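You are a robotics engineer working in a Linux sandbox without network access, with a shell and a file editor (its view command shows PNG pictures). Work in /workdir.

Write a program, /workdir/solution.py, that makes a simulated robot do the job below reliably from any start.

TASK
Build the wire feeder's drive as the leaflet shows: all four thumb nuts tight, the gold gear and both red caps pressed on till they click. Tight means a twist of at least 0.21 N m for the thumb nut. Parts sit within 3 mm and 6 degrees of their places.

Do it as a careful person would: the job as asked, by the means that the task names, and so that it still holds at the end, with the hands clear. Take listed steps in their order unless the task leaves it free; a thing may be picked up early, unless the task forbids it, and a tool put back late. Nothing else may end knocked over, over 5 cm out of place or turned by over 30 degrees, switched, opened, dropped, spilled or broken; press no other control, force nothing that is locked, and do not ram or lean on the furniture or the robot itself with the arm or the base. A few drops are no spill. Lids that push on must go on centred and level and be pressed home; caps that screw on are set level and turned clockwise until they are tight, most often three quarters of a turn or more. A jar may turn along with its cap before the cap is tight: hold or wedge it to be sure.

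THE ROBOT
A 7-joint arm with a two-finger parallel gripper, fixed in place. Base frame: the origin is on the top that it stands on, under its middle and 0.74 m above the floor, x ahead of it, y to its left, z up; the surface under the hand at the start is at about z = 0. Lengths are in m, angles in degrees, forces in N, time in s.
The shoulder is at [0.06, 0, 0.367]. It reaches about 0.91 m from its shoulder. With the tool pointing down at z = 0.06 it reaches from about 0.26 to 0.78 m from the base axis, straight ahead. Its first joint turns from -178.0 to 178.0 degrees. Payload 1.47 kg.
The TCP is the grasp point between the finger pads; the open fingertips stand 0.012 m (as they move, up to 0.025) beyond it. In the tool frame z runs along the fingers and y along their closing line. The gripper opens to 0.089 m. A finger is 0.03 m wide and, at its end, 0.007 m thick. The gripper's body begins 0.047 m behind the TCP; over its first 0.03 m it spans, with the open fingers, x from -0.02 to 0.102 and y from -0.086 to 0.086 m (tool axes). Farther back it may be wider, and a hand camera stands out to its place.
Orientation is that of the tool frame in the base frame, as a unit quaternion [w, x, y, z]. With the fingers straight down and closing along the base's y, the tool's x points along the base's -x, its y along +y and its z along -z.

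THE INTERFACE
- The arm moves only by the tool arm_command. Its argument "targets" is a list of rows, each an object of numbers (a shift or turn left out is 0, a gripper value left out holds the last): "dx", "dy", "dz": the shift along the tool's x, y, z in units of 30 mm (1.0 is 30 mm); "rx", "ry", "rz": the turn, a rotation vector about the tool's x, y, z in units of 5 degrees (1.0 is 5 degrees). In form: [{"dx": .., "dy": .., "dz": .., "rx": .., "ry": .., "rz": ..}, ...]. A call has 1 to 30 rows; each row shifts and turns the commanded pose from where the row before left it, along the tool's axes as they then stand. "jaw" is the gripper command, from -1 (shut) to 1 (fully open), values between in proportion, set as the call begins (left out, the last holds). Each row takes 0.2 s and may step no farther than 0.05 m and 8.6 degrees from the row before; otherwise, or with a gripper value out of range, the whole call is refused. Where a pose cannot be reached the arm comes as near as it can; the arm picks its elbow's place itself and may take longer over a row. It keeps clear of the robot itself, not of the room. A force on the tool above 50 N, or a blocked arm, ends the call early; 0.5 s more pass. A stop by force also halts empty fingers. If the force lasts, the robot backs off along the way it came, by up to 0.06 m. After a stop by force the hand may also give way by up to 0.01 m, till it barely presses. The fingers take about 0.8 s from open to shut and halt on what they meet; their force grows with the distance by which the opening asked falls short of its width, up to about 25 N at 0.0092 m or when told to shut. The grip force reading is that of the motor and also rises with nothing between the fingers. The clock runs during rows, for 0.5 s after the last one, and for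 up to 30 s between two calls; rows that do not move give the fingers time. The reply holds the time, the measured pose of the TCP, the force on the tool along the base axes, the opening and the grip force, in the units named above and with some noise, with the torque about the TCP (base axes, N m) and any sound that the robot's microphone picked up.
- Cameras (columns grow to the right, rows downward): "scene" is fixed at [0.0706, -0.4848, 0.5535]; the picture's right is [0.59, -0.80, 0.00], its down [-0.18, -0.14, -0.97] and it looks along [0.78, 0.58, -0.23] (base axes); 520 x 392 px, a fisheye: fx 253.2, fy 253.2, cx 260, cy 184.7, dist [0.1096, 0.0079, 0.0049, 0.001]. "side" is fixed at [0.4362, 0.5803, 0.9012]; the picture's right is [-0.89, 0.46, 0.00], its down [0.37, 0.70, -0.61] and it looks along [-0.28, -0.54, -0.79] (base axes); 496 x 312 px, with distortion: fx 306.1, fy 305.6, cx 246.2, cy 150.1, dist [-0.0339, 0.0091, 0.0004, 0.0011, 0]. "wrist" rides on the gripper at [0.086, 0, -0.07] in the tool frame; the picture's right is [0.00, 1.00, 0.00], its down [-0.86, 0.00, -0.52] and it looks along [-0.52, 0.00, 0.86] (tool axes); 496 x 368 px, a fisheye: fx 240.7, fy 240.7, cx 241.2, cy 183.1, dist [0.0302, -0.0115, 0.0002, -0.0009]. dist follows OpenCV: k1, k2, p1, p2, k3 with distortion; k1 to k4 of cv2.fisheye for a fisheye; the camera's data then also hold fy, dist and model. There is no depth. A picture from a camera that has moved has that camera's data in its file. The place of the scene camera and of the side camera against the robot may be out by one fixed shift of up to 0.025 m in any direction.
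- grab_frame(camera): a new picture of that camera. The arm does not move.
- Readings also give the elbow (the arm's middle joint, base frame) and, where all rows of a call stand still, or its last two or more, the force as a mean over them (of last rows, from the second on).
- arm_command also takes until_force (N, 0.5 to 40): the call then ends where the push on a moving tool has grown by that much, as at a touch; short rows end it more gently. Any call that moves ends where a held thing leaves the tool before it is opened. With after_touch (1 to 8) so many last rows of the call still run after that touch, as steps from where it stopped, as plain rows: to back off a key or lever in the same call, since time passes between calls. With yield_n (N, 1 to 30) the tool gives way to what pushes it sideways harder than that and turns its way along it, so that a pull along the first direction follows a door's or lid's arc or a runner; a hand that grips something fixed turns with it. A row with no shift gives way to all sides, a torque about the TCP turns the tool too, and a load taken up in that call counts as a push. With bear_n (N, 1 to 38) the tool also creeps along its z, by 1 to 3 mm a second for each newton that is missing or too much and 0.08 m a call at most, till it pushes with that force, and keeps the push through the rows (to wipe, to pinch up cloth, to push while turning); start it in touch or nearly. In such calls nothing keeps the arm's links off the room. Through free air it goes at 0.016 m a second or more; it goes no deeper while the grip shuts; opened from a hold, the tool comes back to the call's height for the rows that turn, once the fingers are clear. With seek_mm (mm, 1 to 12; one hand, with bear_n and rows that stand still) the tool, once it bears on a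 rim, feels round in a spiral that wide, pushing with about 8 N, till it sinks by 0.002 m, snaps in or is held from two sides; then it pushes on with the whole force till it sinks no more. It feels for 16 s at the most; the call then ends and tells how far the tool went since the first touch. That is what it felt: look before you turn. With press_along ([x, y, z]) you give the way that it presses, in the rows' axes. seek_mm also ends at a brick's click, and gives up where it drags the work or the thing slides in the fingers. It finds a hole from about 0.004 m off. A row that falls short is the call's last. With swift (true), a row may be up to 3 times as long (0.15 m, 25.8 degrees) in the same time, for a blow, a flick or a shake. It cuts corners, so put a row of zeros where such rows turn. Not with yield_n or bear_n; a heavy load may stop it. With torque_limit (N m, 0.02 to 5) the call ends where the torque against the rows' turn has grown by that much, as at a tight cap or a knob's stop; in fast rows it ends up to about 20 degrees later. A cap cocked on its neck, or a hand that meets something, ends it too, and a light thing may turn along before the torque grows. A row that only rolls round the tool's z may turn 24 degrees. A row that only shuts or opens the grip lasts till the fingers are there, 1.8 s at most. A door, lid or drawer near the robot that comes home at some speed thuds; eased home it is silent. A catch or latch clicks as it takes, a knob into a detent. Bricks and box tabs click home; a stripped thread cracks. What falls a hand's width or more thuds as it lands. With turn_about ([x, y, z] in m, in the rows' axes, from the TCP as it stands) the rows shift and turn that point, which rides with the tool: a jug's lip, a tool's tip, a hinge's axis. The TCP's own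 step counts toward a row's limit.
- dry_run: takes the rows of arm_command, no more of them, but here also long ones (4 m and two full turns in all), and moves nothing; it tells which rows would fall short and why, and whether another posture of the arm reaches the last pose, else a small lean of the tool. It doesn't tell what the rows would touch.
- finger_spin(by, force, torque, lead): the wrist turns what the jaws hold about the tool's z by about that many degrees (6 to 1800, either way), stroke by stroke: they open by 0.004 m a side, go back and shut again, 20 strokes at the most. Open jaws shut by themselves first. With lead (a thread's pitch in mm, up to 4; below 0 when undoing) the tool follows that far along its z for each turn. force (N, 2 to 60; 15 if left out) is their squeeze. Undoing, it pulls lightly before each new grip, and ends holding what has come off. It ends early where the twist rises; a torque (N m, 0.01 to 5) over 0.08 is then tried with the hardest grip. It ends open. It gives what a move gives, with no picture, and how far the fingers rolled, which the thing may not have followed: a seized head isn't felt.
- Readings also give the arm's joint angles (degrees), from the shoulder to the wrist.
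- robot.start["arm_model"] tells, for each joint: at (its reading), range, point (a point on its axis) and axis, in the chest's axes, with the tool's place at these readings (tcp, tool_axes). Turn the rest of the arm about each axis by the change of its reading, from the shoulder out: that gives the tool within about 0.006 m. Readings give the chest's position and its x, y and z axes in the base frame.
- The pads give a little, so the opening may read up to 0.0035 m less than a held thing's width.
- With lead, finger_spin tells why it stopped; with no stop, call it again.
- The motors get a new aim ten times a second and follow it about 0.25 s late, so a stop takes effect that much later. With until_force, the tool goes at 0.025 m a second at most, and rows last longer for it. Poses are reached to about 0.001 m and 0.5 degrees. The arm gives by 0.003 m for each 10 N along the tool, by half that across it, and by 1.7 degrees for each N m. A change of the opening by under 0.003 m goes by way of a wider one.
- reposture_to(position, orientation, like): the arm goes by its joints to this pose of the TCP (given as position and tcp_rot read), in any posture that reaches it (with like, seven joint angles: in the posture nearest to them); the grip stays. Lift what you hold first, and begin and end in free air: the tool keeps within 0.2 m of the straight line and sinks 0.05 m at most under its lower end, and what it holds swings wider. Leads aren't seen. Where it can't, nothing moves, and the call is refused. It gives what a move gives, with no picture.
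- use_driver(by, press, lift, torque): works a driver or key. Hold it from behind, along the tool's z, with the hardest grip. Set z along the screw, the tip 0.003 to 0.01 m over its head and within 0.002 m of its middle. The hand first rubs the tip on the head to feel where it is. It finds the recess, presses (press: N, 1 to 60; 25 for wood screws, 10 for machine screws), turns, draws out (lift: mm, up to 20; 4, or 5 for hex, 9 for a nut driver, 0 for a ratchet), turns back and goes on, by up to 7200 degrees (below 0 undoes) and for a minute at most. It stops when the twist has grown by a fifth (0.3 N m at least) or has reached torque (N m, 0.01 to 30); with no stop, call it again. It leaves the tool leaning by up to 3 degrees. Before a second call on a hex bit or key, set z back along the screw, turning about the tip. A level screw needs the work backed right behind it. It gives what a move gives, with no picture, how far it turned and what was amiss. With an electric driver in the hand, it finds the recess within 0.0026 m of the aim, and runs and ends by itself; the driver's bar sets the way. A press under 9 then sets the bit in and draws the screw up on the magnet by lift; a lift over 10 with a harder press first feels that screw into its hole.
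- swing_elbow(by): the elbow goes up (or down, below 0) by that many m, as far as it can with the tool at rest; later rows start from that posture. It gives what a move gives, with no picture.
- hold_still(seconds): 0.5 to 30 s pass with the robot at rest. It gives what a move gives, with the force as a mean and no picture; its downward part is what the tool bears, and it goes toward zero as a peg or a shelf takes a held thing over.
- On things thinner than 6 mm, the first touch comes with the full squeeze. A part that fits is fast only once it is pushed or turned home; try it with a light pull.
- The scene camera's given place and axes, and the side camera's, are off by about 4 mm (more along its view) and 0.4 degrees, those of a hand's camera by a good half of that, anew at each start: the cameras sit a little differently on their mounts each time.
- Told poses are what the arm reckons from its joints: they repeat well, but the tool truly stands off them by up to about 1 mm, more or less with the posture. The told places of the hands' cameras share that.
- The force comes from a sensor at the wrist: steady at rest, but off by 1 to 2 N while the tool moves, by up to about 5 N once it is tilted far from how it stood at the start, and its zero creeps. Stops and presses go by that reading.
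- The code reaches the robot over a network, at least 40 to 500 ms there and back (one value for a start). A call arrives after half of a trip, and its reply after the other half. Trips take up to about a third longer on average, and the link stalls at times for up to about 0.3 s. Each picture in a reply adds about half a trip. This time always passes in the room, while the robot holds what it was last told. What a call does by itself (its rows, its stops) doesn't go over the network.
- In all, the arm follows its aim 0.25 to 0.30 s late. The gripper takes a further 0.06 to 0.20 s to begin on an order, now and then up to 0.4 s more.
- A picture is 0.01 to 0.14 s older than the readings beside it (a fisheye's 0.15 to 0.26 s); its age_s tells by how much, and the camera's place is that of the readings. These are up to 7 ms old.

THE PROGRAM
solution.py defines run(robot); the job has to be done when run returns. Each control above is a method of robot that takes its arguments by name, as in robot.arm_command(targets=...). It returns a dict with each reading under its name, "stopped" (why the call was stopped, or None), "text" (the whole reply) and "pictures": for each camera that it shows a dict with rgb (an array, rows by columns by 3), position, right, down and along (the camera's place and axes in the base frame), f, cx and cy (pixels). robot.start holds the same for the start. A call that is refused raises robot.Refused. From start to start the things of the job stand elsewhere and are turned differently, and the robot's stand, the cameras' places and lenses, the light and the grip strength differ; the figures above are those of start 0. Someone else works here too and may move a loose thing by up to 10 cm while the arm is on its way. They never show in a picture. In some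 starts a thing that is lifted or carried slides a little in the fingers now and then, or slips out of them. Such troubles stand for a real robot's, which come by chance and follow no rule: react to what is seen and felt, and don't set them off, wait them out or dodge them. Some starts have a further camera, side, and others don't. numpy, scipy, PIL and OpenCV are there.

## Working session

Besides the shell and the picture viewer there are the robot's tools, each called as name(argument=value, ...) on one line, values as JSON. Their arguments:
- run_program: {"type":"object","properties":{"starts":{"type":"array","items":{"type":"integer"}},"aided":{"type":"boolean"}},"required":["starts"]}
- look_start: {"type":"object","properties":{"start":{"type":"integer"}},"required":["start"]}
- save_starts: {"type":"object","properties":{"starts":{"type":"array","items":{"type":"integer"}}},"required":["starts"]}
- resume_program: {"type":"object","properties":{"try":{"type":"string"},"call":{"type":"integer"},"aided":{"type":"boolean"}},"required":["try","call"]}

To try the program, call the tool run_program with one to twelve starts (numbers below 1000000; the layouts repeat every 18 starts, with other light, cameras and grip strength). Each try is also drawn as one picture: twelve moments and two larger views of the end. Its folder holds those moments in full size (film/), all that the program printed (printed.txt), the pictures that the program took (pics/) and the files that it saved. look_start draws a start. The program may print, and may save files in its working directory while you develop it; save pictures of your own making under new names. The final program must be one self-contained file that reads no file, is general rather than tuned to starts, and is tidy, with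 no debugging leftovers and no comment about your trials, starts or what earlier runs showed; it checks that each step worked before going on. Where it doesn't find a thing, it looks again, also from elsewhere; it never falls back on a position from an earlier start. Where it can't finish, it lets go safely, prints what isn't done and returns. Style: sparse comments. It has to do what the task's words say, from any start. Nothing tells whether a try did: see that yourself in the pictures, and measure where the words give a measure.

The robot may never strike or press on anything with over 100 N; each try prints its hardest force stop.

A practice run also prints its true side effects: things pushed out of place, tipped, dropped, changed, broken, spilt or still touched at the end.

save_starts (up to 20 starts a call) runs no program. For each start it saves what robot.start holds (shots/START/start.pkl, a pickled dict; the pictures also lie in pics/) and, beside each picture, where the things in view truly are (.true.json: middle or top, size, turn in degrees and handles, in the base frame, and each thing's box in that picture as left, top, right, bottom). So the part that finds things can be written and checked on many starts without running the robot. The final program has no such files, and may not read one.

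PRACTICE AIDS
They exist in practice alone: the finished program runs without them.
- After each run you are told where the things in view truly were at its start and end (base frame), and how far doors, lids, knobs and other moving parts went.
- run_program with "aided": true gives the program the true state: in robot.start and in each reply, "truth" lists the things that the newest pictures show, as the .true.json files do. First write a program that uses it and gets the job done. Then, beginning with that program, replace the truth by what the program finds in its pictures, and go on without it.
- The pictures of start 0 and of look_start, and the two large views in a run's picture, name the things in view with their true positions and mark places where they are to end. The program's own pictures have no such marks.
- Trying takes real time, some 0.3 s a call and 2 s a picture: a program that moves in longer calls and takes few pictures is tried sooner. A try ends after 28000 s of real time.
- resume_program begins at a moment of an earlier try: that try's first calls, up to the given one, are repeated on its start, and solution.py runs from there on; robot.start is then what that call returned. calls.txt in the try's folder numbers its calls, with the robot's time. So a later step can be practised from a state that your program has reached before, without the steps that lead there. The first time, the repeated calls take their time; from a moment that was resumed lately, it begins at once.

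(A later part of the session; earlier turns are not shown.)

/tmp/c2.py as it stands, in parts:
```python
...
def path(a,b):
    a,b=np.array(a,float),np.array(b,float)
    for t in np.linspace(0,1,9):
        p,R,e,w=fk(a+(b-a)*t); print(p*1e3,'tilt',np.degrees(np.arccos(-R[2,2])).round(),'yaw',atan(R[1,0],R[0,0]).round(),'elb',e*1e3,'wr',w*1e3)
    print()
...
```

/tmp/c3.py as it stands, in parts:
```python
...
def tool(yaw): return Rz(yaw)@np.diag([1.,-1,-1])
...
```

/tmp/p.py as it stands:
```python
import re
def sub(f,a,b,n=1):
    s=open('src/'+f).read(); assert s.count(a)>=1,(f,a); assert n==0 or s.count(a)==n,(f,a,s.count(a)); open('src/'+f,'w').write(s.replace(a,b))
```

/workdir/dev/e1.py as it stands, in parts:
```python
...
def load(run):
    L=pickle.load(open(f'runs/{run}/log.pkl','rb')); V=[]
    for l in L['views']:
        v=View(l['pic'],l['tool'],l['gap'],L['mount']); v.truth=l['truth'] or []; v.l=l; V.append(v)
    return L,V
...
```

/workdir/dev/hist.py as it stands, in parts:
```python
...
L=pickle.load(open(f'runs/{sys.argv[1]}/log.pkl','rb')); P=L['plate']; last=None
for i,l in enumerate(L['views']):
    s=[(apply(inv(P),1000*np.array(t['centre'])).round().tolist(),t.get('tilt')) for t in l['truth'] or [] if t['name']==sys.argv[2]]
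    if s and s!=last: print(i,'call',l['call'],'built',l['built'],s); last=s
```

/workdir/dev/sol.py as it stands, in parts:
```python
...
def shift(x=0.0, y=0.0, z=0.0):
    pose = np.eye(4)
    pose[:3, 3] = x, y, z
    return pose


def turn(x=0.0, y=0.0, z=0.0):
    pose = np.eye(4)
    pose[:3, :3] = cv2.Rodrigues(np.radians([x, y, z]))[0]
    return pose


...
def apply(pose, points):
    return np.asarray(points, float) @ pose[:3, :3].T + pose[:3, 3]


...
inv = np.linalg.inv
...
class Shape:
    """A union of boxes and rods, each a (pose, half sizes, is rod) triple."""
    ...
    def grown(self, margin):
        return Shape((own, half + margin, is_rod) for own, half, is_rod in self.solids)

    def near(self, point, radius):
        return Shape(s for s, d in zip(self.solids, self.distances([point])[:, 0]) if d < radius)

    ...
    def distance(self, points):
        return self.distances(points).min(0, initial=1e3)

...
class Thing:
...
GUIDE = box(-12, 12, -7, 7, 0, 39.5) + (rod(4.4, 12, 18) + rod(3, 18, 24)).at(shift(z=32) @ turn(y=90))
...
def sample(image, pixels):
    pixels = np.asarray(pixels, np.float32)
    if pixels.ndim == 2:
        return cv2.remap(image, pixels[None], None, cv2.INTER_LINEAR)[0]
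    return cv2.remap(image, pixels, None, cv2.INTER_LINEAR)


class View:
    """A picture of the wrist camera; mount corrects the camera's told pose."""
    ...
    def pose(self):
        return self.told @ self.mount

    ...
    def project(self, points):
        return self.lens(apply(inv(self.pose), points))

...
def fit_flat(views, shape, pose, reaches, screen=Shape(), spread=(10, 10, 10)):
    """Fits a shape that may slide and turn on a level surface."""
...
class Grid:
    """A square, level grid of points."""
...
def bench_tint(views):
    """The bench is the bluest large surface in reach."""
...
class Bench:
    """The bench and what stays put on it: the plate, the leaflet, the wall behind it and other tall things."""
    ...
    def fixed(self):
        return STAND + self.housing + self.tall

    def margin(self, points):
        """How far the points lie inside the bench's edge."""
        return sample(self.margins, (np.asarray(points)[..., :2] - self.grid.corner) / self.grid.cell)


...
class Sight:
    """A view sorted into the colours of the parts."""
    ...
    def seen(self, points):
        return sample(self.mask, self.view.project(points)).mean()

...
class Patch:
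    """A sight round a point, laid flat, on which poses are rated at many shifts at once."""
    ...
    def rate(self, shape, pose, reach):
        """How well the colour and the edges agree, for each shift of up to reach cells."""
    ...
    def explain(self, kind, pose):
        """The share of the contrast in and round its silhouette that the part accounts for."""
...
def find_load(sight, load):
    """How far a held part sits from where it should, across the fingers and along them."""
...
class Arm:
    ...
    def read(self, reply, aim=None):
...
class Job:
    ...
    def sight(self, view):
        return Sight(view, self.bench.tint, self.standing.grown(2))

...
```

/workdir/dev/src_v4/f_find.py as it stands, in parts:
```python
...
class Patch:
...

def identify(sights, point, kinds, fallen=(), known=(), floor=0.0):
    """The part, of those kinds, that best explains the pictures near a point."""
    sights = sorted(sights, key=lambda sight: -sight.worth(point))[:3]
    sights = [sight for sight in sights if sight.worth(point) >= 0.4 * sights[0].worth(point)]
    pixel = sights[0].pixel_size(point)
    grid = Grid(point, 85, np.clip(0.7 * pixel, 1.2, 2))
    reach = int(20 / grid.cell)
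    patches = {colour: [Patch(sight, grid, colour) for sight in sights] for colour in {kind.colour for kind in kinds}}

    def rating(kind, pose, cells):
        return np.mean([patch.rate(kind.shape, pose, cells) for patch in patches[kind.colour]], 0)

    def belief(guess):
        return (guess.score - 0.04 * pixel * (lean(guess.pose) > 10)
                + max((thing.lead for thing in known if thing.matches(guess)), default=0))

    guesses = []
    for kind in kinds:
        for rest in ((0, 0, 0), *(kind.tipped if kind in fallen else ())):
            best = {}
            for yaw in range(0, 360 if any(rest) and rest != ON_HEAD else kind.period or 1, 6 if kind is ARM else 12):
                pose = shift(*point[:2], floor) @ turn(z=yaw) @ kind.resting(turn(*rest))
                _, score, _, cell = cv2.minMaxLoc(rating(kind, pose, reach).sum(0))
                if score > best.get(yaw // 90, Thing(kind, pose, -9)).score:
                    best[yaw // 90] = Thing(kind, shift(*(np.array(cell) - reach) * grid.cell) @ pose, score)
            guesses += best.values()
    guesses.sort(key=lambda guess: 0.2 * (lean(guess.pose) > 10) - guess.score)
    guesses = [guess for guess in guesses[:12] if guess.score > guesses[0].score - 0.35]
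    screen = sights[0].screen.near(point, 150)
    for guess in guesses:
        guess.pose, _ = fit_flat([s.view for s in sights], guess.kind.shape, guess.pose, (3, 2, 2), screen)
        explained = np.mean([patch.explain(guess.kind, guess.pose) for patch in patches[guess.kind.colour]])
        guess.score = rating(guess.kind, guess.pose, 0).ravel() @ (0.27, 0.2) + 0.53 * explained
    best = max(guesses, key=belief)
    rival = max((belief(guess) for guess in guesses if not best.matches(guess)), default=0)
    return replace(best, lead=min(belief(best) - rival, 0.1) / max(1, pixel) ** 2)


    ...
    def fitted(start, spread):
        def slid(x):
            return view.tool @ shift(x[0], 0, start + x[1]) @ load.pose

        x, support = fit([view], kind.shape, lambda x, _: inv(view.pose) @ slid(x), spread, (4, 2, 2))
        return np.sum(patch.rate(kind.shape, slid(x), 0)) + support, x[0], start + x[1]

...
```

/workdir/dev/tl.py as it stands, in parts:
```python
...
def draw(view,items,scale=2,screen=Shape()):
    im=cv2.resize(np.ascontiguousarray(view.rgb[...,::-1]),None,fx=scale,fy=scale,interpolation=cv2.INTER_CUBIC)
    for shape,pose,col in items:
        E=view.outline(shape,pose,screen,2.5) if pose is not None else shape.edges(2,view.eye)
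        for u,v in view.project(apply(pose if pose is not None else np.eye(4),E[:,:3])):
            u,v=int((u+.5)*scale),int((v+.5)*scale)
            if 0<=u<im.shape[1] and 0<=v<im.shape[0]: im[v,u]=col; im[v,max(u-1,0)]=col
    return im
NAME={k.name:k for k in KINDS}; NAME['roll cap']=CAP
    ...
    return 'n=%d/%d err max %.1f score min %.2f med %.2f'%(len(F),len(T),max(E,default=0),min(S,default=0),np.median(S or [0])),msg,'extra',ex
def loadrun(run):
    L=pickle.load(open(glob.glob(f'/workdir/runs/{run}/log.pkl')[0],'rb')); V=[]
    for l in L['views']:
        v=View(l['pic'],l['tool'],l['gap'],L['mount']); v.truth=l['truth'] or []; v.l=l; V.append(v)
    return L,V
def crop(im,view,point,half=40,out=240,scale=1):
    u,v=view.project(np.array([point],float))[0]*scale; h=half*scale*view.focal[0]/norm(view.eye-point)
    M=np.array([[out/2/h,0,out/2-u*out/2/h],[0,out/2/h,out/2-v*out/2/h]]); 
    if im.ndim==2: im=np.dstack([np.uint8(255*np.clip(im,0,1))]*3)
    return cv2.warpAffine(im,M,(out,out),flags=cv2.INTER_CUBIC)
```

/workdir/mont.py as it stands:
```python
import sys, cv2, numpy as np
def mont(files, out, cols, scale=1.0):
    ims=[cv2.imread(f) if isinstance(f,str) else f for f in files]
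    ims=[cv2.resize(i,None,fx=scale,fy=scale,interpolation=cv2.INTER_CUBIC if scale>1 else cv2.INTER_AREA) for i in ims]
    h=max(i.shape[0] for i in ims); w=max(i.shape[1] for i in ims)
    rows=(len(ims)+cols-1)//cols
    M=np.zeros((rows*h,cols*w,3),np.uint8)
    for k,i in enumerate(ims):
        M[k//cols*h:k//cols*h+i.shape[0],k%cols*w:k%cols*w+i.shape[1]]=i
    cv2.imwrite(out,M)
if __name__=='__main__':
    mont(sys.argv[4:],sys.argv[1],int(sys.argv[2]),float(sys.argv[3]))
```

View /tmp/a.png

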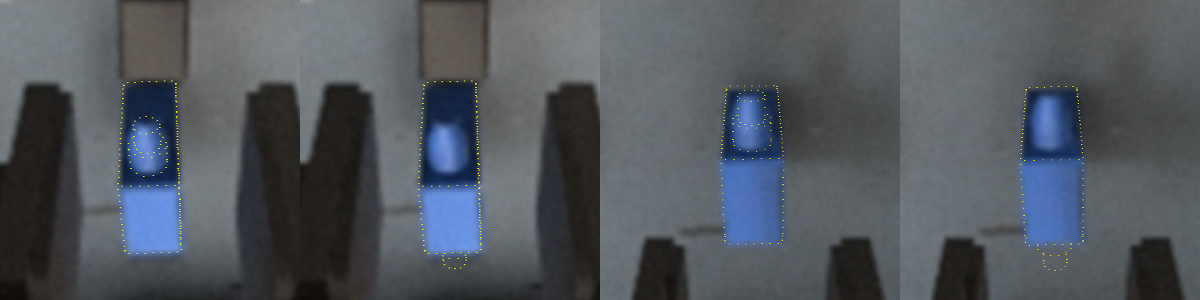

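```bash
cd /workdir; cat > /tmp/a.py <<'E'
exec(open('/workdir/dev/tl.py').read())
import os
R=[]
for run in sorted(glob.glob('runs/03[013]_*')):
    run=os.path.basename(run)
    try: L,V=loadrun(run)
    except Exception as e: continue
    tint=bench_tint(V[:9]); out=[]
    for i,v in enumerate(V):
        ld=v.l['load']
        if ld and NAME[ld[0]].shape is GUIDE:
            k=NAME[ld[0]]; s=Sight(v,tint,Shape()); load=Thing(k,ld[1])
            a,b=find_load(s,load); pose=v.tool@shift(a,0,b)@load.pose
            P=Patch(s,Grid(apply(v.tool,load.middle),85,1.0),k.colour)
            sc=[np.r_[np.ravel(P.rate(GUIDE,p,0)),P.explain(k,p)] for p in (pose,pose@turn(z=180))]
            out.append('%s %s %s'%(k.name[:2],'toward' if load.pose[0,0]>0 else 'away  ',(sc[0]-sc[1]).round(2)))
    print(run[4:],' | '.join(out))
E
OPENBLAS_NUM_THREADS=1 python3 /tmp/a.py
```

```text
bash: 11053 Killed                     OPENBLAS_NUM_THREADS=1 python3 /tmp/a.py
```

```bash
cd /workdir; free -m | head -2; df -h . | tail -1; du -sh runs; python3 - <<'E'
s=open('dev/tl.py').read()
a=s.index('def loadrun'); b=s.index('def crop')
s=s[:a]+'''class Lazy:
    def __init__(s,L): s.L=L
    def __len__(s): return len(s.L['views'])
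    def __getitem__(s,i):
        if isinstance(i,slice): return [s[j] for j in range(len(s))[i]]
        l=s.L['views'][i]; v=View(l['pic'],l['tool'],l['gap'],s.L['mount']); v.truth=l['truth'] or []; v.l=l; return v
def loadrun(run):
    L=pickle.load(open(glob.glob(f'/workdir/runs/{run}/log.pkl')[0],'rb'))
    return L,Lazy(L)
'''+s[b:]
open('dev/tl.py','w').write(s)
s=open('/tmp/a.py').read()
s=s.replace("for i,v in enumerate(V):\n        ld=v.l['load']","for i,l in enumerate(L['views']):\n        ld=l['load']").replace("k=NAME[ld[0]]; s=","v=V[i]; k=NAME[ld[0]]; s=")
open('/tmp/a.py','w').write(s)
E
OPENBLAS_NUM_THREADS=1 python3 -u /tmp/a.py; cp /tmp/a.py dev/t9.py
```

```text
               total        used        free      shared  buff/cache   available
Mem:            3984         244        3839          13          49        3740
/dev/vda        252G  6.9G   75G   9% /
5.3G	runs
start108 ou toward [-0.    0.05  0.06] | in away   [ 0.01  0.13 -0.01]
start111 ou toward [0.03 0.1  0.06] | in away   [ 0.05  0.12 -0.01] | in away   [-0.04  0.11 -0.  ]
start112 ou toward [0.02 0.03 0.05] | in away   [ 0.01  0.14 -0.03]
start113 ou away   [-0.03  0.14  0.01] | in toward [ 0.04  0.1  -0.  ]
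start115 ou toward [-0.    0.11  0.02] | in away   [ 0.02  0.05 -0.02] | in toward [ 0.01  0.15 -0.01] | in toward [ 0.03  0.1  -0.02]
start116 ou toward [-0.01  0.07  0.1 ] | in away   [-0.03  0.15 -0.02]
start117 
start119 ou toward [0.01 0.08 0.09] | in toward [ 0.02  0.14 -0.01]
start120 ou toward [0.02 0.04 0.09] | in away   [-0.01  0.18 -0.01]
start122 ou toward [0.02 0.13 0.08] | ou toward [-0.    0.08  0.07] | in away   [-0.07  0.15 -0.02] | in away   [-0.01  0.08 -0.03]
start123 ou away   [-0.03  0.1   0.06] | in away   [-0.    0.16 -0.01]
start125 ou toward [0.01 0.08 0.01] | in away   [-0.01  0.18 -0.04] | in away   [ 0.01  0.16 -0.02]
start117 ou toward [0.04 0.01 0.03] | in away   [ 0.    0.12 -0.02]
start126 ou toward [0.01 0.11 0.06] | ou toward [-0.02  0.06  0.06] | in away   [ 0.01  0.13 -0.03]
start127 ou toward [0.03 0.11 0.05] | in toward [ 0.01  0.08 -0.  ]
start128 ou toward [0.01 0.07 0.06] | in away   [-0.    0.14 -0.01]
start129 ou toward [0.02 0.07 0.04] | in away   [-0.02  0.08 -0.02]
start132 ou toward [0.01 0.07 0.1 ] | in away   [-0.01  0.19 -0.02]
start134 ou toward [-0.    0.11  0.07] | in away   [-0.02  0.13 -0.03]
start136 ou toward [0.03 0.06 0.08] | in away   [-0.03  0.13 -0.03]
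start139 ou away   [0.04 0.13 0.07] | in toward [ 0.03  0.1  -0.  ]
start140 ou toward [-0.05  0.12  0.04] | ou toward [-0.01  0.11  0.07] | in away   [ 0.    0.13 -0.04] | in away   [ 0.01  0.08 -0.04]
start142 ou toward [0.01 0.1  0.07] | in away   [-0.02  0.12 -0.02]
start143 ou toward [0.01 0.05 0.06] | in away   [ 0.01  0.15 -0.01]
start144 ou toward [0.01 0.07 0.05] | in away   [-0.01  0.09 -0.03]
start145 ou toward [0.   0.08 0.06] | in toward [-0.    0.08  0.01]
start147 ou toward [0.04 0.14 0.09] | in away   [-0.05  0.14 -0.03]
start148 ou toward [0.   0.12 0.05] | in away   [-0.02  0.11 -0.02]
start149 ou away   [-0.01  0.11  0.05] | in toward [0.02 0.09 0.  ]
start151 ou toward [0.   0.05 0.09] | ou toward [0.03 0.1  0.07] | in away   [ 0.    0.12 -0.03]
start153 ou toward [0.05 0.03 0.04] | in away   [-0.01  0.1  -0.05]
start155 ou toward [0.04 0.11 0.08] | in away   [-0.03 -0.08  0.04]
start156 ou toward [-0.03  0.08  0.08] | in away   [ 0.01  0.11 -0.02]
start159 ou away   [-0.03  0.1   0.06] | in away   [-0.    0.14 -0.02]
start160 ou toward [-0.03  0.1   0.08] | in away   [ 0.01  0.11 -0.02]
start161 ou toward [0.02 0.09 0.06] | in away   [ 0.01  0.09 -0.03]
```

```bash
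cd /workdir; cat > /tmp/a.py <<'E'
exec(open('/workdir/dev/tl.py').read())
import os
R=[]
for run in sorted(glob.glob('runs/03[013]_*')):
    run=os.path.basename(run)
    try: L,V=loadrun(run)
    except Exception as e: continue
    tint=bench_tint(V[:9])
    for i,l in enumerate(L['views']):
        ld=l['load']
        if ld: R.append((run,l,L['mount'],tint,L['plate']))
pickle.dump(R,open('dev/held.pkl','wb'))
ims=[]
for run,l,m,tint,_ in R:
    k=NAME[l['load'][0]]
    if k.shape is GUIDE:
        v=View(l['pic'],l['tool'],l['gap'],m)
        im=crop(np.ascontiguousarray(v.rgb[...,::-1]),v,apply(v.tool@l['load'][1],(0,0,25)),35,150)
        cv2.putText(im,run[-3:]+('T' if l['load'][1][0,0]>0 else 'A'),(2,12),0,0.45,(0,255,0)); ims.append(im)
ims=ims[-40:]
cv2.imwrite('/tmp/a.png',np.vstack([np.hstack(ims[i:i+10]) for i in range(0,40,10)]))
E
OPENBLAS_NUM_THREADS=1 python3 -u /tmp/a.py
```

```text
(no output)
```

View /tmp/a.png

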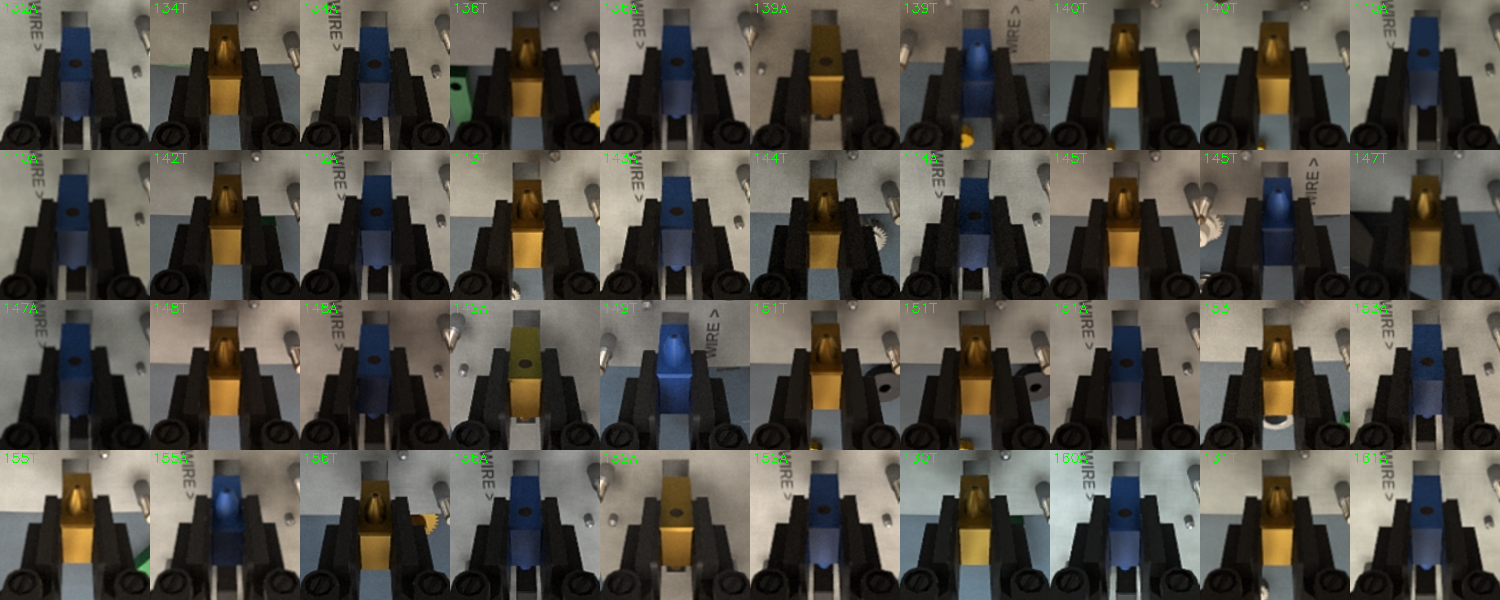

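```bash
cd /workdir; cat > /tmp/a.py <<'E'
exec(open('/workdir/dev/tl.py').read())
R=pickle.load(open('dev/held.pkl','rb'))
out={}
for run,l,m,tint,_ in R:
    k=NAME[l['load'][0]]
    if k.shape is GUIDE:
        v=View(l['pic'],l['tool'],l['gap'],m); s=Sight(v,tint,Shape()); load=Thing(k,l['load'][1])
        a,b=find_load(s,load); pose=v.tool@shift(a,0,b)@load.pose
        side=np.sign(apply(inv(pose),v.eye)[0])
        def val(zs,img): return sample(img,v.project(apply(pose,np.array([(12*side,y,z) for y in (-1,0,1) for z in zs],float)))).mean()
        chroma=np.float32(np.ptp(v.rgb,axis=2))
        out.setdefault((k.name,side),[]).append(round(float(val((31,32,33),chroma)/val((8,11,14),chroma)),2))
for k,v in out.items(): print(k,sorted(v))
E
OPENBLAS_NUM_THREADS=1 python3 -u /tmp/a.py
```

```text
('outlet guide', np.float64(1.0)) [0.78, 0.81, 0.83, 0.83, 0.84, 0.85, 0.86, 0.87, 0.88, 0.92, 0.92, 0.92, 0.92, 0.93, 0.94, 0.95, 0.96, 0.96, 0.97, 0.99, 1.0, 1.0, 1.01, 1.02, 1.04, 1.04, 1.05, 1.06, 1.07, 1.08, 1.14, 1.14, 1.17, 1.44]
('inlet guide', np.float64(-1.0)) [0.21, 0.3, 0.33, 0.33, 0.35, 0.4, 0.41, 0.41, 0.42, 0.43, 0.45, 0.46, 0.46, 0.47, 0.48, 0.48, 0.48, 0.49, 0.49, 0.49, 0.53, 0.54, 0.56, 0.57, 0.57, 0.58, 0.58, 0.61, 0.67, 0.69, 0.74, 0.79, 0.92]
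('outlet guide', np.float64(-1.0)) [0.43, 0.44, 0.45, 0.5, 0.76]
('inlet guide', np.float64(1.0)) [1.06, 1.1, 1.14, 1.17, 1.22, 1.24, 1.26, 1.3]
```

```bash
cd /workdir; cat > /tmp/a.py <<'E'
exec(open('/workdir/dev/tl.py').read())
R=pickle.load(open('dev/held.pkl','rb'))
out={}
for run,l,m,tint,_ in R:
    k=NAME[l['load'][0]]
    if k.shape is GUIDE:
        v=View(l['pic'],l['tool'],l['gap'],m); s=Sight(v,tint,Shape()); load=Thing(k,l['load'][1])
        a,b=find_load(s,load); pose=v.tool@shift(a,0,b)@load.pose
        side=np.sign(apply(inv(pose),v.eye)[0])
        def val(ys,img): return sample(img,v.project(apply(pose,np.array([(12*side,y,z) for y in ys for z in (30,32,34)],float)))).mean()
        chroma=np.float32(v.rgb.max(2))
        out.setdefault((k.name,side),[]).append(round(float(val((-1,1),chroma)/val((-5,5),chroma)),2))
for k,v in out.items(): print(k,sorted(v))
E
OPENBLAS_NUM_THREADS=1 python3 -u /tmp/a.py
```

```text
('outlet guide', np.float64(1.0)) [1.16, 1.19, 1.2, 1.32, 1.36, 1.37, 1.44, 1.45, 1.45, 1.46, 1.47, 1.47, 1.48, 1.56, 1.56, 1.57, 1.58, 1.59, 1.6, 1.63, 1.65, 1.67, 1.68, 1.69, 1.77, 1.81, 1.86, 1.92, 1.94, 1.99, 2.03, 2.12, 2.15, 2.18]
('inlet guide', np.float64(-1.0)) [0.65, 0.68, 0.7, 0.75, 0.75, 0.76, 0.79, 0.8, 0.82, 0.82, 0.83, 0.84, 0.85, 0.85, 0.85, 0.86, 0.87, 0.87, 0.88, 0.89, 0.89, 0.89, 0.9, 0.9, 0.91, 0.92, 0.92, 0.96, 0.96, 1.05, 1.11, 1.2, 2.11]
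('outlet guide', np.float64(-1.0)) [0.76, 0.79, 0.81, 0.82, 0.93]
('inlet guide', np.float64(1.0)) [1.22, 1.6, 1.69, 1.79, 1.8, 1.87, 1.96, 2.02]
```

```bash
cd /workdir; python3 - <<'E'
exec(open('/tmp/p.py').read())
sub('f_find.py','''def identify(sights, point, kinds, fallen=(), known=(), floor=0.0):''','''def identify(sights, point, kinds, fallen=(), known=()):''')
sub('f_find.py','shift(*point[:2], floor) @ turn','shift(*point[:2]) @ turn')
sub('f_find.py','''    guesses = []
    for kind in kinds:''','''    def fitted(kind, pose):
        pose, _ = fit_flat([sight.view for sight in sights], kind.shape, pose, (3, 2, 2), screen)
        explained = np.mean([patch.explain(kind, pose) for patch in patches[kind.colour]])
        return Thing(kind, pose, rating(kind, pose, 0).ravel() @ (0.27, 0.2) + 0.53 * explained)

    guesses = []
    for kind in kinds:''')
sub('f_find.py','''    guesses = [guess for guess in guesses[:12] if guess.score > guesses[0].score - 0.35]
    screen = sights[0].screen.near(point, 150)
    for guess in guesses:
        guess.pose, _ = fit_flat([s.view for s in sights], guess.kind.shape, guess.pose, (3, 2, 2), screen)
        explained = np.mean([patch.explain(guess.kind, guess.pose) for patch in patches[guess.kind.colour]])
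        guess.score = rating(guess.kind, guess.pose, 0).ravel() @ (0.27, 0.2) + 0.53 * explained
''','''    guesses = [fitted(guess.kind, guess.pose) for guess in guesses[:12] if guess.score > guesses[0].score - 0.35]
    guesses += [fitted(guess.kind, guess.pose @ turn(z=180)) for guess in sorted(guesses, key=belief)[-2:]
                if guess.kind.shape is GUIDE and abs(guess.pose[2, 0]) < 0.1]
''')
sub('f_find.py','''    reach = int(20 / grid.cell)
''','''    reach, screen = int(20 / grid.cell), sights[0].screen.near(point, 150)
''')
E
./build.sh; grep -n "slipped" -B6 -A40 runs/033_start147/out.txt | grep -v REFUSED | tail -60 | cut -c1-170; python3 dev/hist.py 033_start147 "thumb nut" | tail -8
```

```text
531- 904.5 #380 arm 6 rz0 {'until_force': 5} [488.5 331.5  28.2] F [-0.2, -0.3, 0.6] Tz 0.02 gap 40.9/0.1 [26, 44, 12, 108, -18, 29, 10]   
532- 905.9 #381 arm 1 rz0 {'jaw': -1.0} [488.2 331.4  28.1] F [-0.3, -0.2, 0.3] Tz 0.02 gap 28.1/27.3 [26, 44, 12, 109, -18, 29, 10]   
533- 908.9 #382 arm 10 rz60  [324.4  95.3 204.7] F [-0.5, -0.2, -0.3] Tz 0.02 gap 28.1/27.9 [12, -26, 9, 164, 6, 42, 35]   
534- 910.7 #383 rep 0 rz0  [510.9 105.4 205.8] F [-0.3, 0.0, -0.4] Tz 0.0 gap 28.1/27.8 [35, 1, -27, 150, -37, 1, 65]   
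536- 912.5 #385 rep 0 rz0  [549.9 136.1 207.7] F [-0.1, 0.3, -0.4] Tz -0.02 gap 0.0/17.8 [50, 18, -50, 141, -62, -27, 80]  thud 
537: 912.5 TROUBLE the thumb nut slipped out of the fingers
538- 912.5 ===== step 13 thumb nut 0.1s [([-15.0, 179.0, 90.0, 90.0], -10.0)]
539- 914.5 #386 arm 1 rz0 {'jaw': 1.0} [549.8 136.1 207.6] F [-0.3, 0.2, -0.1] Tz -0.01 gap 88.4/0.1 [50, 18, -50, 141, -62, -27, 80]   
540- 916.0 #387 rep 0 rz0  [492.2 149.7 205.6] F [-0.5, -0.1, -0.1] Tz 0.0 gap 88.4/0.0 [66, 35, -74, 133, -92, -51, 73]   
541- 917.6 #388 rep 0 rz0  [370.3 112.8 255. ] F [-0.6, -0.5, 0.1] Tz 0.02 gap 88.4/0.1 [86, 61, -102, 129, -120, -81, 67]   
542- 919.4 #389 rep 0 rz0  [525.5 147.6 207.1] F [-0.4, 0.0, 0.1] Tz 0.0 gap 88.4/0.1 [61, 25, -64, 137, -81, -37, 29]   
543- 921.2 #390 rep 0 rz0  [508.1 107.3 206.1] F [-0.3, 0.3, 0.0] Tz -0.01 gap 88.4/0.0 [40, 1, -31, 150, -39, 1, -8]   
544- 923.0 #391 rep 0 rz0  [324.8  97.  205.2] F [-0.8, -0.4, 0.0] Tz 0.0 gap 88.4/0.1 [20, -26, 0, 164, 0, 42, -45]   
545- 925.1 #392 arm 7 rz-0  [560.4 138.4 189.9] F [-0.7, 0.0, 0.3] Tz 0.01 gap 88.4/0.0 [17, 18, -2, 120, 1, 39, -51]   
546- 926.4 #394 pic 48
547- 926.4 found 0.2s
548- 934.7 #395 arm 30 rz126 {'jaw': 1.0} [ -41.3 -269.5  189.5] F [-0.2, -0.2, 0.0] Tz 0.01 gap 88.4/0.1 [-83, -25, -31, 164, -20, 40, -36]   
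549- 936.0 #397 pic 49
550- 936.0 found 0.0s
551- 938.5 #398 arm 4 rz-22 {'jaw': 1.0} [  70.6 -290.2  190.3] F [-0.4, 0.1, -0.1] Tz 0.01 gap 88.4/0.1 [-67, -23, -24, 163, -14, 39, -39]   
552- 939.7 #400 pic 50
553- 939.7 found 0.2s 
554-         pressure roll [ 168.3 -194.5    6. ] yaw 0 lean 0 sc 0.78+0.07
555- 942.3 #401 arm 4 rz-22 {'jaw': 1.0} [ 177.7 -265.3  190.1] F [-0.2, -0.1, 0.2] Tz 0.01 gap 88.4/0.1 [-51, -22, -16, 163, -10, 39, -43]   
556- 943.5 #403 pic 51
557- 943.5 found 0.2s 
558-         pressure roll [ 168.3 -194.3    6. ] yaw 0 lean 0 sc 0.73+0.08
559- 946.0 #404 arm 4 rz-22 {'jaw': 1.0} [ 268.4 -201.   189.7] F [0.1, -0.2, 0.2] Tz 0.0 gap 88.4/0.1 [-37, -22, -8, 163, -5, 38, -46]   
560- 947.2 #406 pic 52
561- 947.2 found 0.2s 
562-         red cap [352.  -83.5   7.7] yaw -0 lean 0 sc 0.82+0.08 
563-         pressure roll [ 168.7 -194.6    6. ] yaw 0 lean 0 sc 0.78+0.06
564- 950.4 #407 arm 4 rz-22 {'jaw': 1.0} [ 328.2 -109.   190.2] F [-0.3, -0.2, 0.1] Tz 0.01 gap 88.4/0.1 [-24, -22, 1, 164, 1, 38, -51]   
565- 951.7 #409 pic 53
566- 951.7 found 0.2s 
567-         red cap [352.  -83.7   7.7] yaw -0 lean 0 sc 0.82+0.09 
568-         red cap [429.7 -45.1   7.7] yaw -0 lean 0 sc 0.82+0.10 
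569-         pressure roll [ 168.9 -194.3    6. ] yaw 0 lean 0 sc 0.77+0.05
570- 954.2 #410 arm 4 rz-22 {'jaw': 1.0} [350.4   0.1 190.1] F [-0.1, 0.0, 0.0] Tz 0.01 gap 88.4/0.0 [-8, -22, 10, 163, 5, 38, -54]   
571- 955.5 #412 pic 54
572- 955.5 found 0.2s 
573-         red cap [352.6 -83.2   7.7] yaw -0 lean 0 sc 0.73+0.07 
574-         red cap [429.7 -44.7   7.7] yaw -0 lean 0 sc 0.81+0.08
575- 957.7 #413 arm 3 rz-22 {'jaw': 1.0} [328.4 108.4 190.2] F [0.0, -0.3, 0.5] Tz 0.02 gap 88.4/0.0 [7, -22, 17, 163, 10, 38, -57]   
576- 959.0 #415 pic 55
577- 959.0 found 0.0s 
328 call 1263 built 13 [([-397.0, 166.0, -37.0], 180), ([-83.0, 41.0, 24.0], 0), ([34.0, -19.0, 37.0], 0)]
333 call 1278 built 13 [([-397.0, 166.0, -37.0], 180), ([-83.0, 41.0, 24.0], 0)]
340 call 1301 built 13 [([-397.0, 166.0, -37.0], 180), ([-83.0, 41.0, 24.0], 0), ([34.0, -19.0, 37.0], 0)]
344 call 1314 built 13 [([-397.0, 166.0, -37.0], 180), ([-83.0, 41.0, 24.0], 0)]
352 call 1338 built 13 [([-397.0, 166.0, -37.0], 180), ([-83.0, 41.0, 24.0], 0), ([34.0, -19.0, 37.0], 0)]
355 call 1347 built 13 [([-397.0, 166.0, -37.0], 180), ([-83.0, 41.0, 24.0], 0)]
365 call 1377 built 13 [([-397.0, 166.0, -37.0], 180), ([-83.0, 41.0, 24.0], 0), ([34.0, -19.0, 37.0], 0)]
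367 call 1384 built 13 [([-397.0, 166.0, -37.0], 180), ([-83.0, 41.0, 24.0], 0)]
```

```bash
cd /workdir; cat > /tmp/a.py <<'E'
exec(open('/workdir/dev/tl.py').read())
L,V=loadrun('033_start147')
B=Bench(V[:9]); B.plate=L['plate']
p=np.array([661,204,8.]); print(B.margin([p]),B.tall.distance([p]),[ (o[:3,3],h) for o,h,r in B.tall.solids])
ims=[]
for i in range(48,80):
    l=L['views'][i]
    if any(t['name']=='thumb nut' and abs(t['centre'][0]-.661)<.01 for t in l['truth']):
        v=V[i]; s=Sight(v,B.tint,B.fixed.grown(2)); print(i,v.eye,s.seen(Grid(p,14,4).points))
        im=draw(v,[(B.tall,None,(0,0,255))],1); im[s.mask==0]//=2; u,w=v.project(np.array([p]))[0]; cv2.circle(im,(int(u),int(w)),20,(0,255,0)); ims.append(im)
ims=(ims+[ims[0]*0]*6)[:6]
cv2.imwrite('/tmp/a.png',np.vstack([np.hstack(ims[:3]),np.hstack(ims[3:])]))
E
OPENBLAS_NUM_THREADS=1 python3 -u /tmp/a.py
```

```text
[223.45] [3.27] [(array([ 507.02, -163.16,  135.5 ]), array([212.,   1., 154.])), (array([ 570.67, -236.11,   55.  ]), array([212., 110.,  55.])), (array([ 703.35, -400.85,  499.5 ]), array([145. , 999. , 499.5])), (array([775., 160.,  30.]), array([118.92, 118.92,  30.  ])), (array([775., 160., 110.]), array([104.92, 104.92,  50.  ])), (array([790., 110.,  30.]), array([93.91, 93.91, 30.  ])), (array([790., 110., 110.]), array([79.91, 79.91, 50.  ]))]
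48 [591.31 214.96 258.01] 0.41454083
49 [   1.45 -342.42  254.34] 0.0
50 [ 136.48 -342.47  254.74] 0.0
51 [ 259.4  -287.48  254.74] 0.0
52 [ 352.88 -191.92  253.95] 0.0
53 [402.88 -68.6  255.14] 0.0
54 [404.76  65.56 254.25] 0.0
55 [355.34 188.84 255.34] 0.0
56 [262.48 286.78 253.45] 0.0006377551
57 [141.95 342.36 255.14] 0.0
58 [  7.42 347.9  253.45] 0.0
59 [223.25 523.75 254.14] 0.0
60 [406.95 425.4  254.34] 0.025151467
61 [541.23 264.72 254.74] 0.30739796
62 [604.97  65.56 255.55] 0.0
63 [ 577.58 -240.13  342.75] 0.31182238
64 [ 432.8  -258.59  344.74] 0.0
65 [ 342.61 -470.    254.44] 0.0
66 [ 144.07 -541.36  253.85] 0.0
67 [ -65.14 -532.91  255.04] 0.0
68 [677.4   62.99 362.04] 0.13847257
69 [605.38 291.77 362.45] 0.37755102
70 [459.65 473.02 363.95] 0.18891501
71 [251.14 590.04 363.94] 0.038125798
72 [-117.58 -300.26  254.04] 0.0
73 [   6.63 -346.    254.44] 0.0
74 [ 141.23 -339.94  255.25] 0.04300861
75 [ 262.67 -285.31  254.04] 0.0
76 [ 355.47 -189.09  255.04] 0.3181601
77 [405.31 -63.91 254.84] 0.0
78 [404.67  68.85 254.84] 0.0
79 [352.95 192.44 254.45] 0.0
```

View /tmp/a.png

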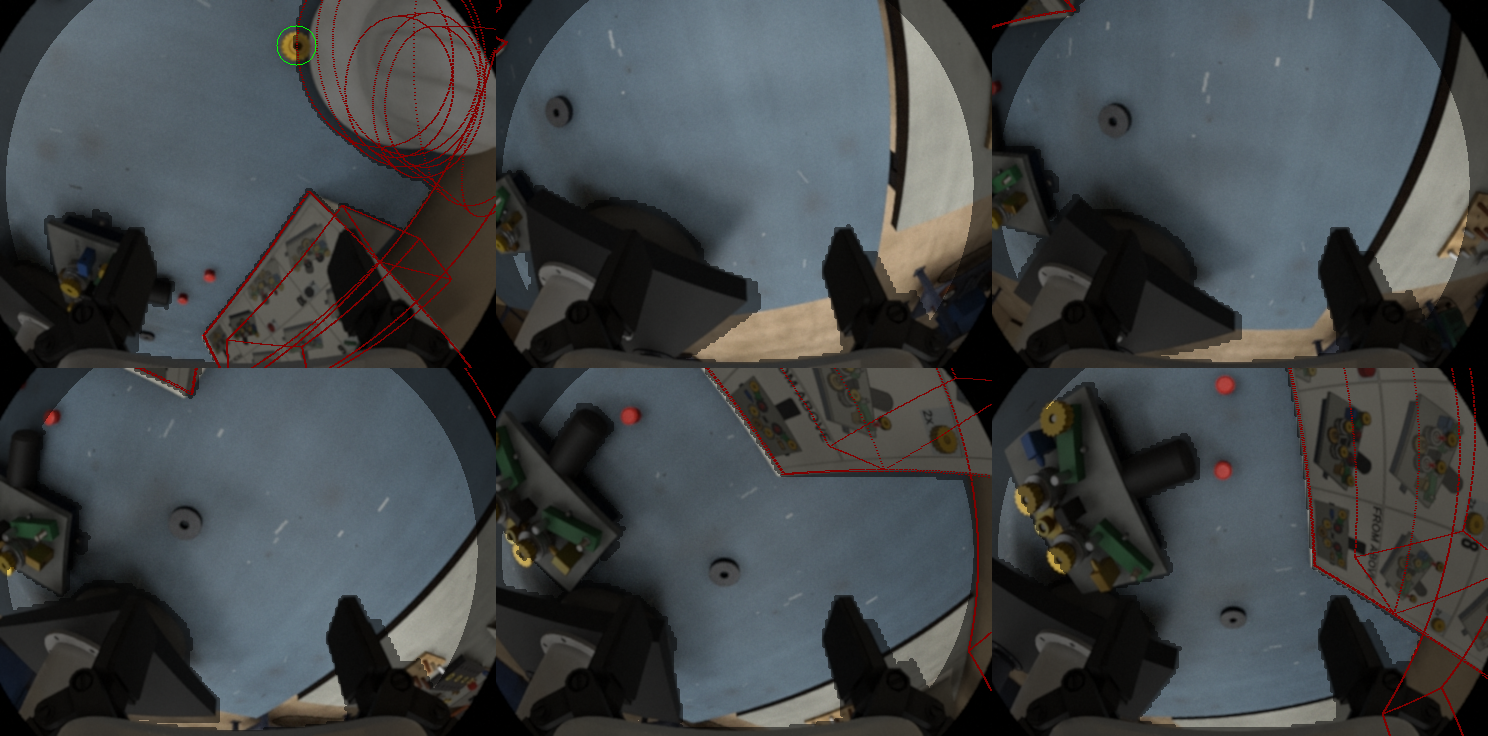

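```bash
cd /workdir; cat > /tmp/a.py <<'E'
exec(open('/workdir/dev/tl.py').read())
L,V=loadrun('033_start147')
p=np.array([760,160,40.]); ims=[]
for i in (48,61,63,69,70,76,4,5):
    v=V[i]; ims.append(crop(np.uint8(np.clip(v.rgb[...,::-1]*1.5,0,255)),v,p,180,360))
cv2.imwrite('/tmp/a.png',np.vstack([np.hstack(ims[:4]),np.hstack(ims[4:])]))
import os
for run in sorted(glob.glob('runs/03[13]_*')):
    L,V=loadrun(os.path.basename(run)); B=Bench(V[:9]); print(int(run[-3:])%18,[(o[:2,3].tolist(),round(h[0])) for o,h,r in B.tall.solids[4::2]])
E
OPENBLAS_NUM_THREADS=1 python3 -u /tmp/a.py
```

```text
9 [([745.0, -20.0], 106), ([765.0, -75.0], 74)]
0 [([540.0, 460.0], 107), ([595.0, 435.0], 75)]
1 [([810.0, 50.0], 105), ([830.0, 0.0], 78)]
2 [([880.0, 125.0], 108), ([895.0, 70.0], 76), ([955.0, 165.0], 48)]
3 [([775.0, 160.0], 105), ([790.0, 110.0], 80)]
6 [([895.0, 245.0], 83), ([885.0, 205.0], 68), ([930.0, 270.0], 65)]
8 [([775.0, 15.0], 104), ([795.0, -40.0], 73)]
10 [([805.0, 50.0], 103), ([825.0, 5.0], 79), ([865.0, 95.0], 53)]
13 [([855.0, 85.0], 111), ([875.0, 25.0], 73), ([935.0, 125.0], 47)]
14 [([775.0, 15.0], 104), ([795.0, -40.0], 73), ([840.0, 65.0], 47)]
16 [([825.0, 45.0], 112), ([850.0, -25.0], 65), ([905.0, 80.0], 51)]
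17 [([540.0, 555.0], 105), ([590.0, 535.0], 77), ([550.0, 635.0], 50)]
0 [([535.0, 460.0], 105), ([580.0, 440.0], 81)]
1 [([805.0, 55.0], 101), ([820.0, 10.0], 80)]
3 [([775.0, 160.0], 105), ([790.0, 110.0], 80)]
4 [([535.0, 555.0], 104), ([585.0, 535.0], 77), ([545.0, 630.0], 54)]
5 [([505.0, 820.0], 58), ([485.0, 840.0], 55), ([535.0, 805.0], 53)]
7 [([535.0, 560.0], 105), ([580.0, 535.0], 79)]
9 [([740.0, -20.0], 106), ([760.0, -75.0], 74)]
11 [([545.0, 660.0], 109), ([610.0, 630.0], 65), ([560.0, 735.0], 58)]
12 [([525.0, 755.0], 98), ([560.0, 735.0], 83), ([530.0, 825.0], 53), ([620.0, 715.0], 47)]
15 [([-60.0, 535.0], 104), ([-35.0, 585.0], 76)]
16 [([835.0, 40.0], 113), ([920.0, 70.0], 49), ([870.0, -45.0], 47)]
17 [([535.0, 560.0], 105), ([580.0, 535.0], 80)]
```

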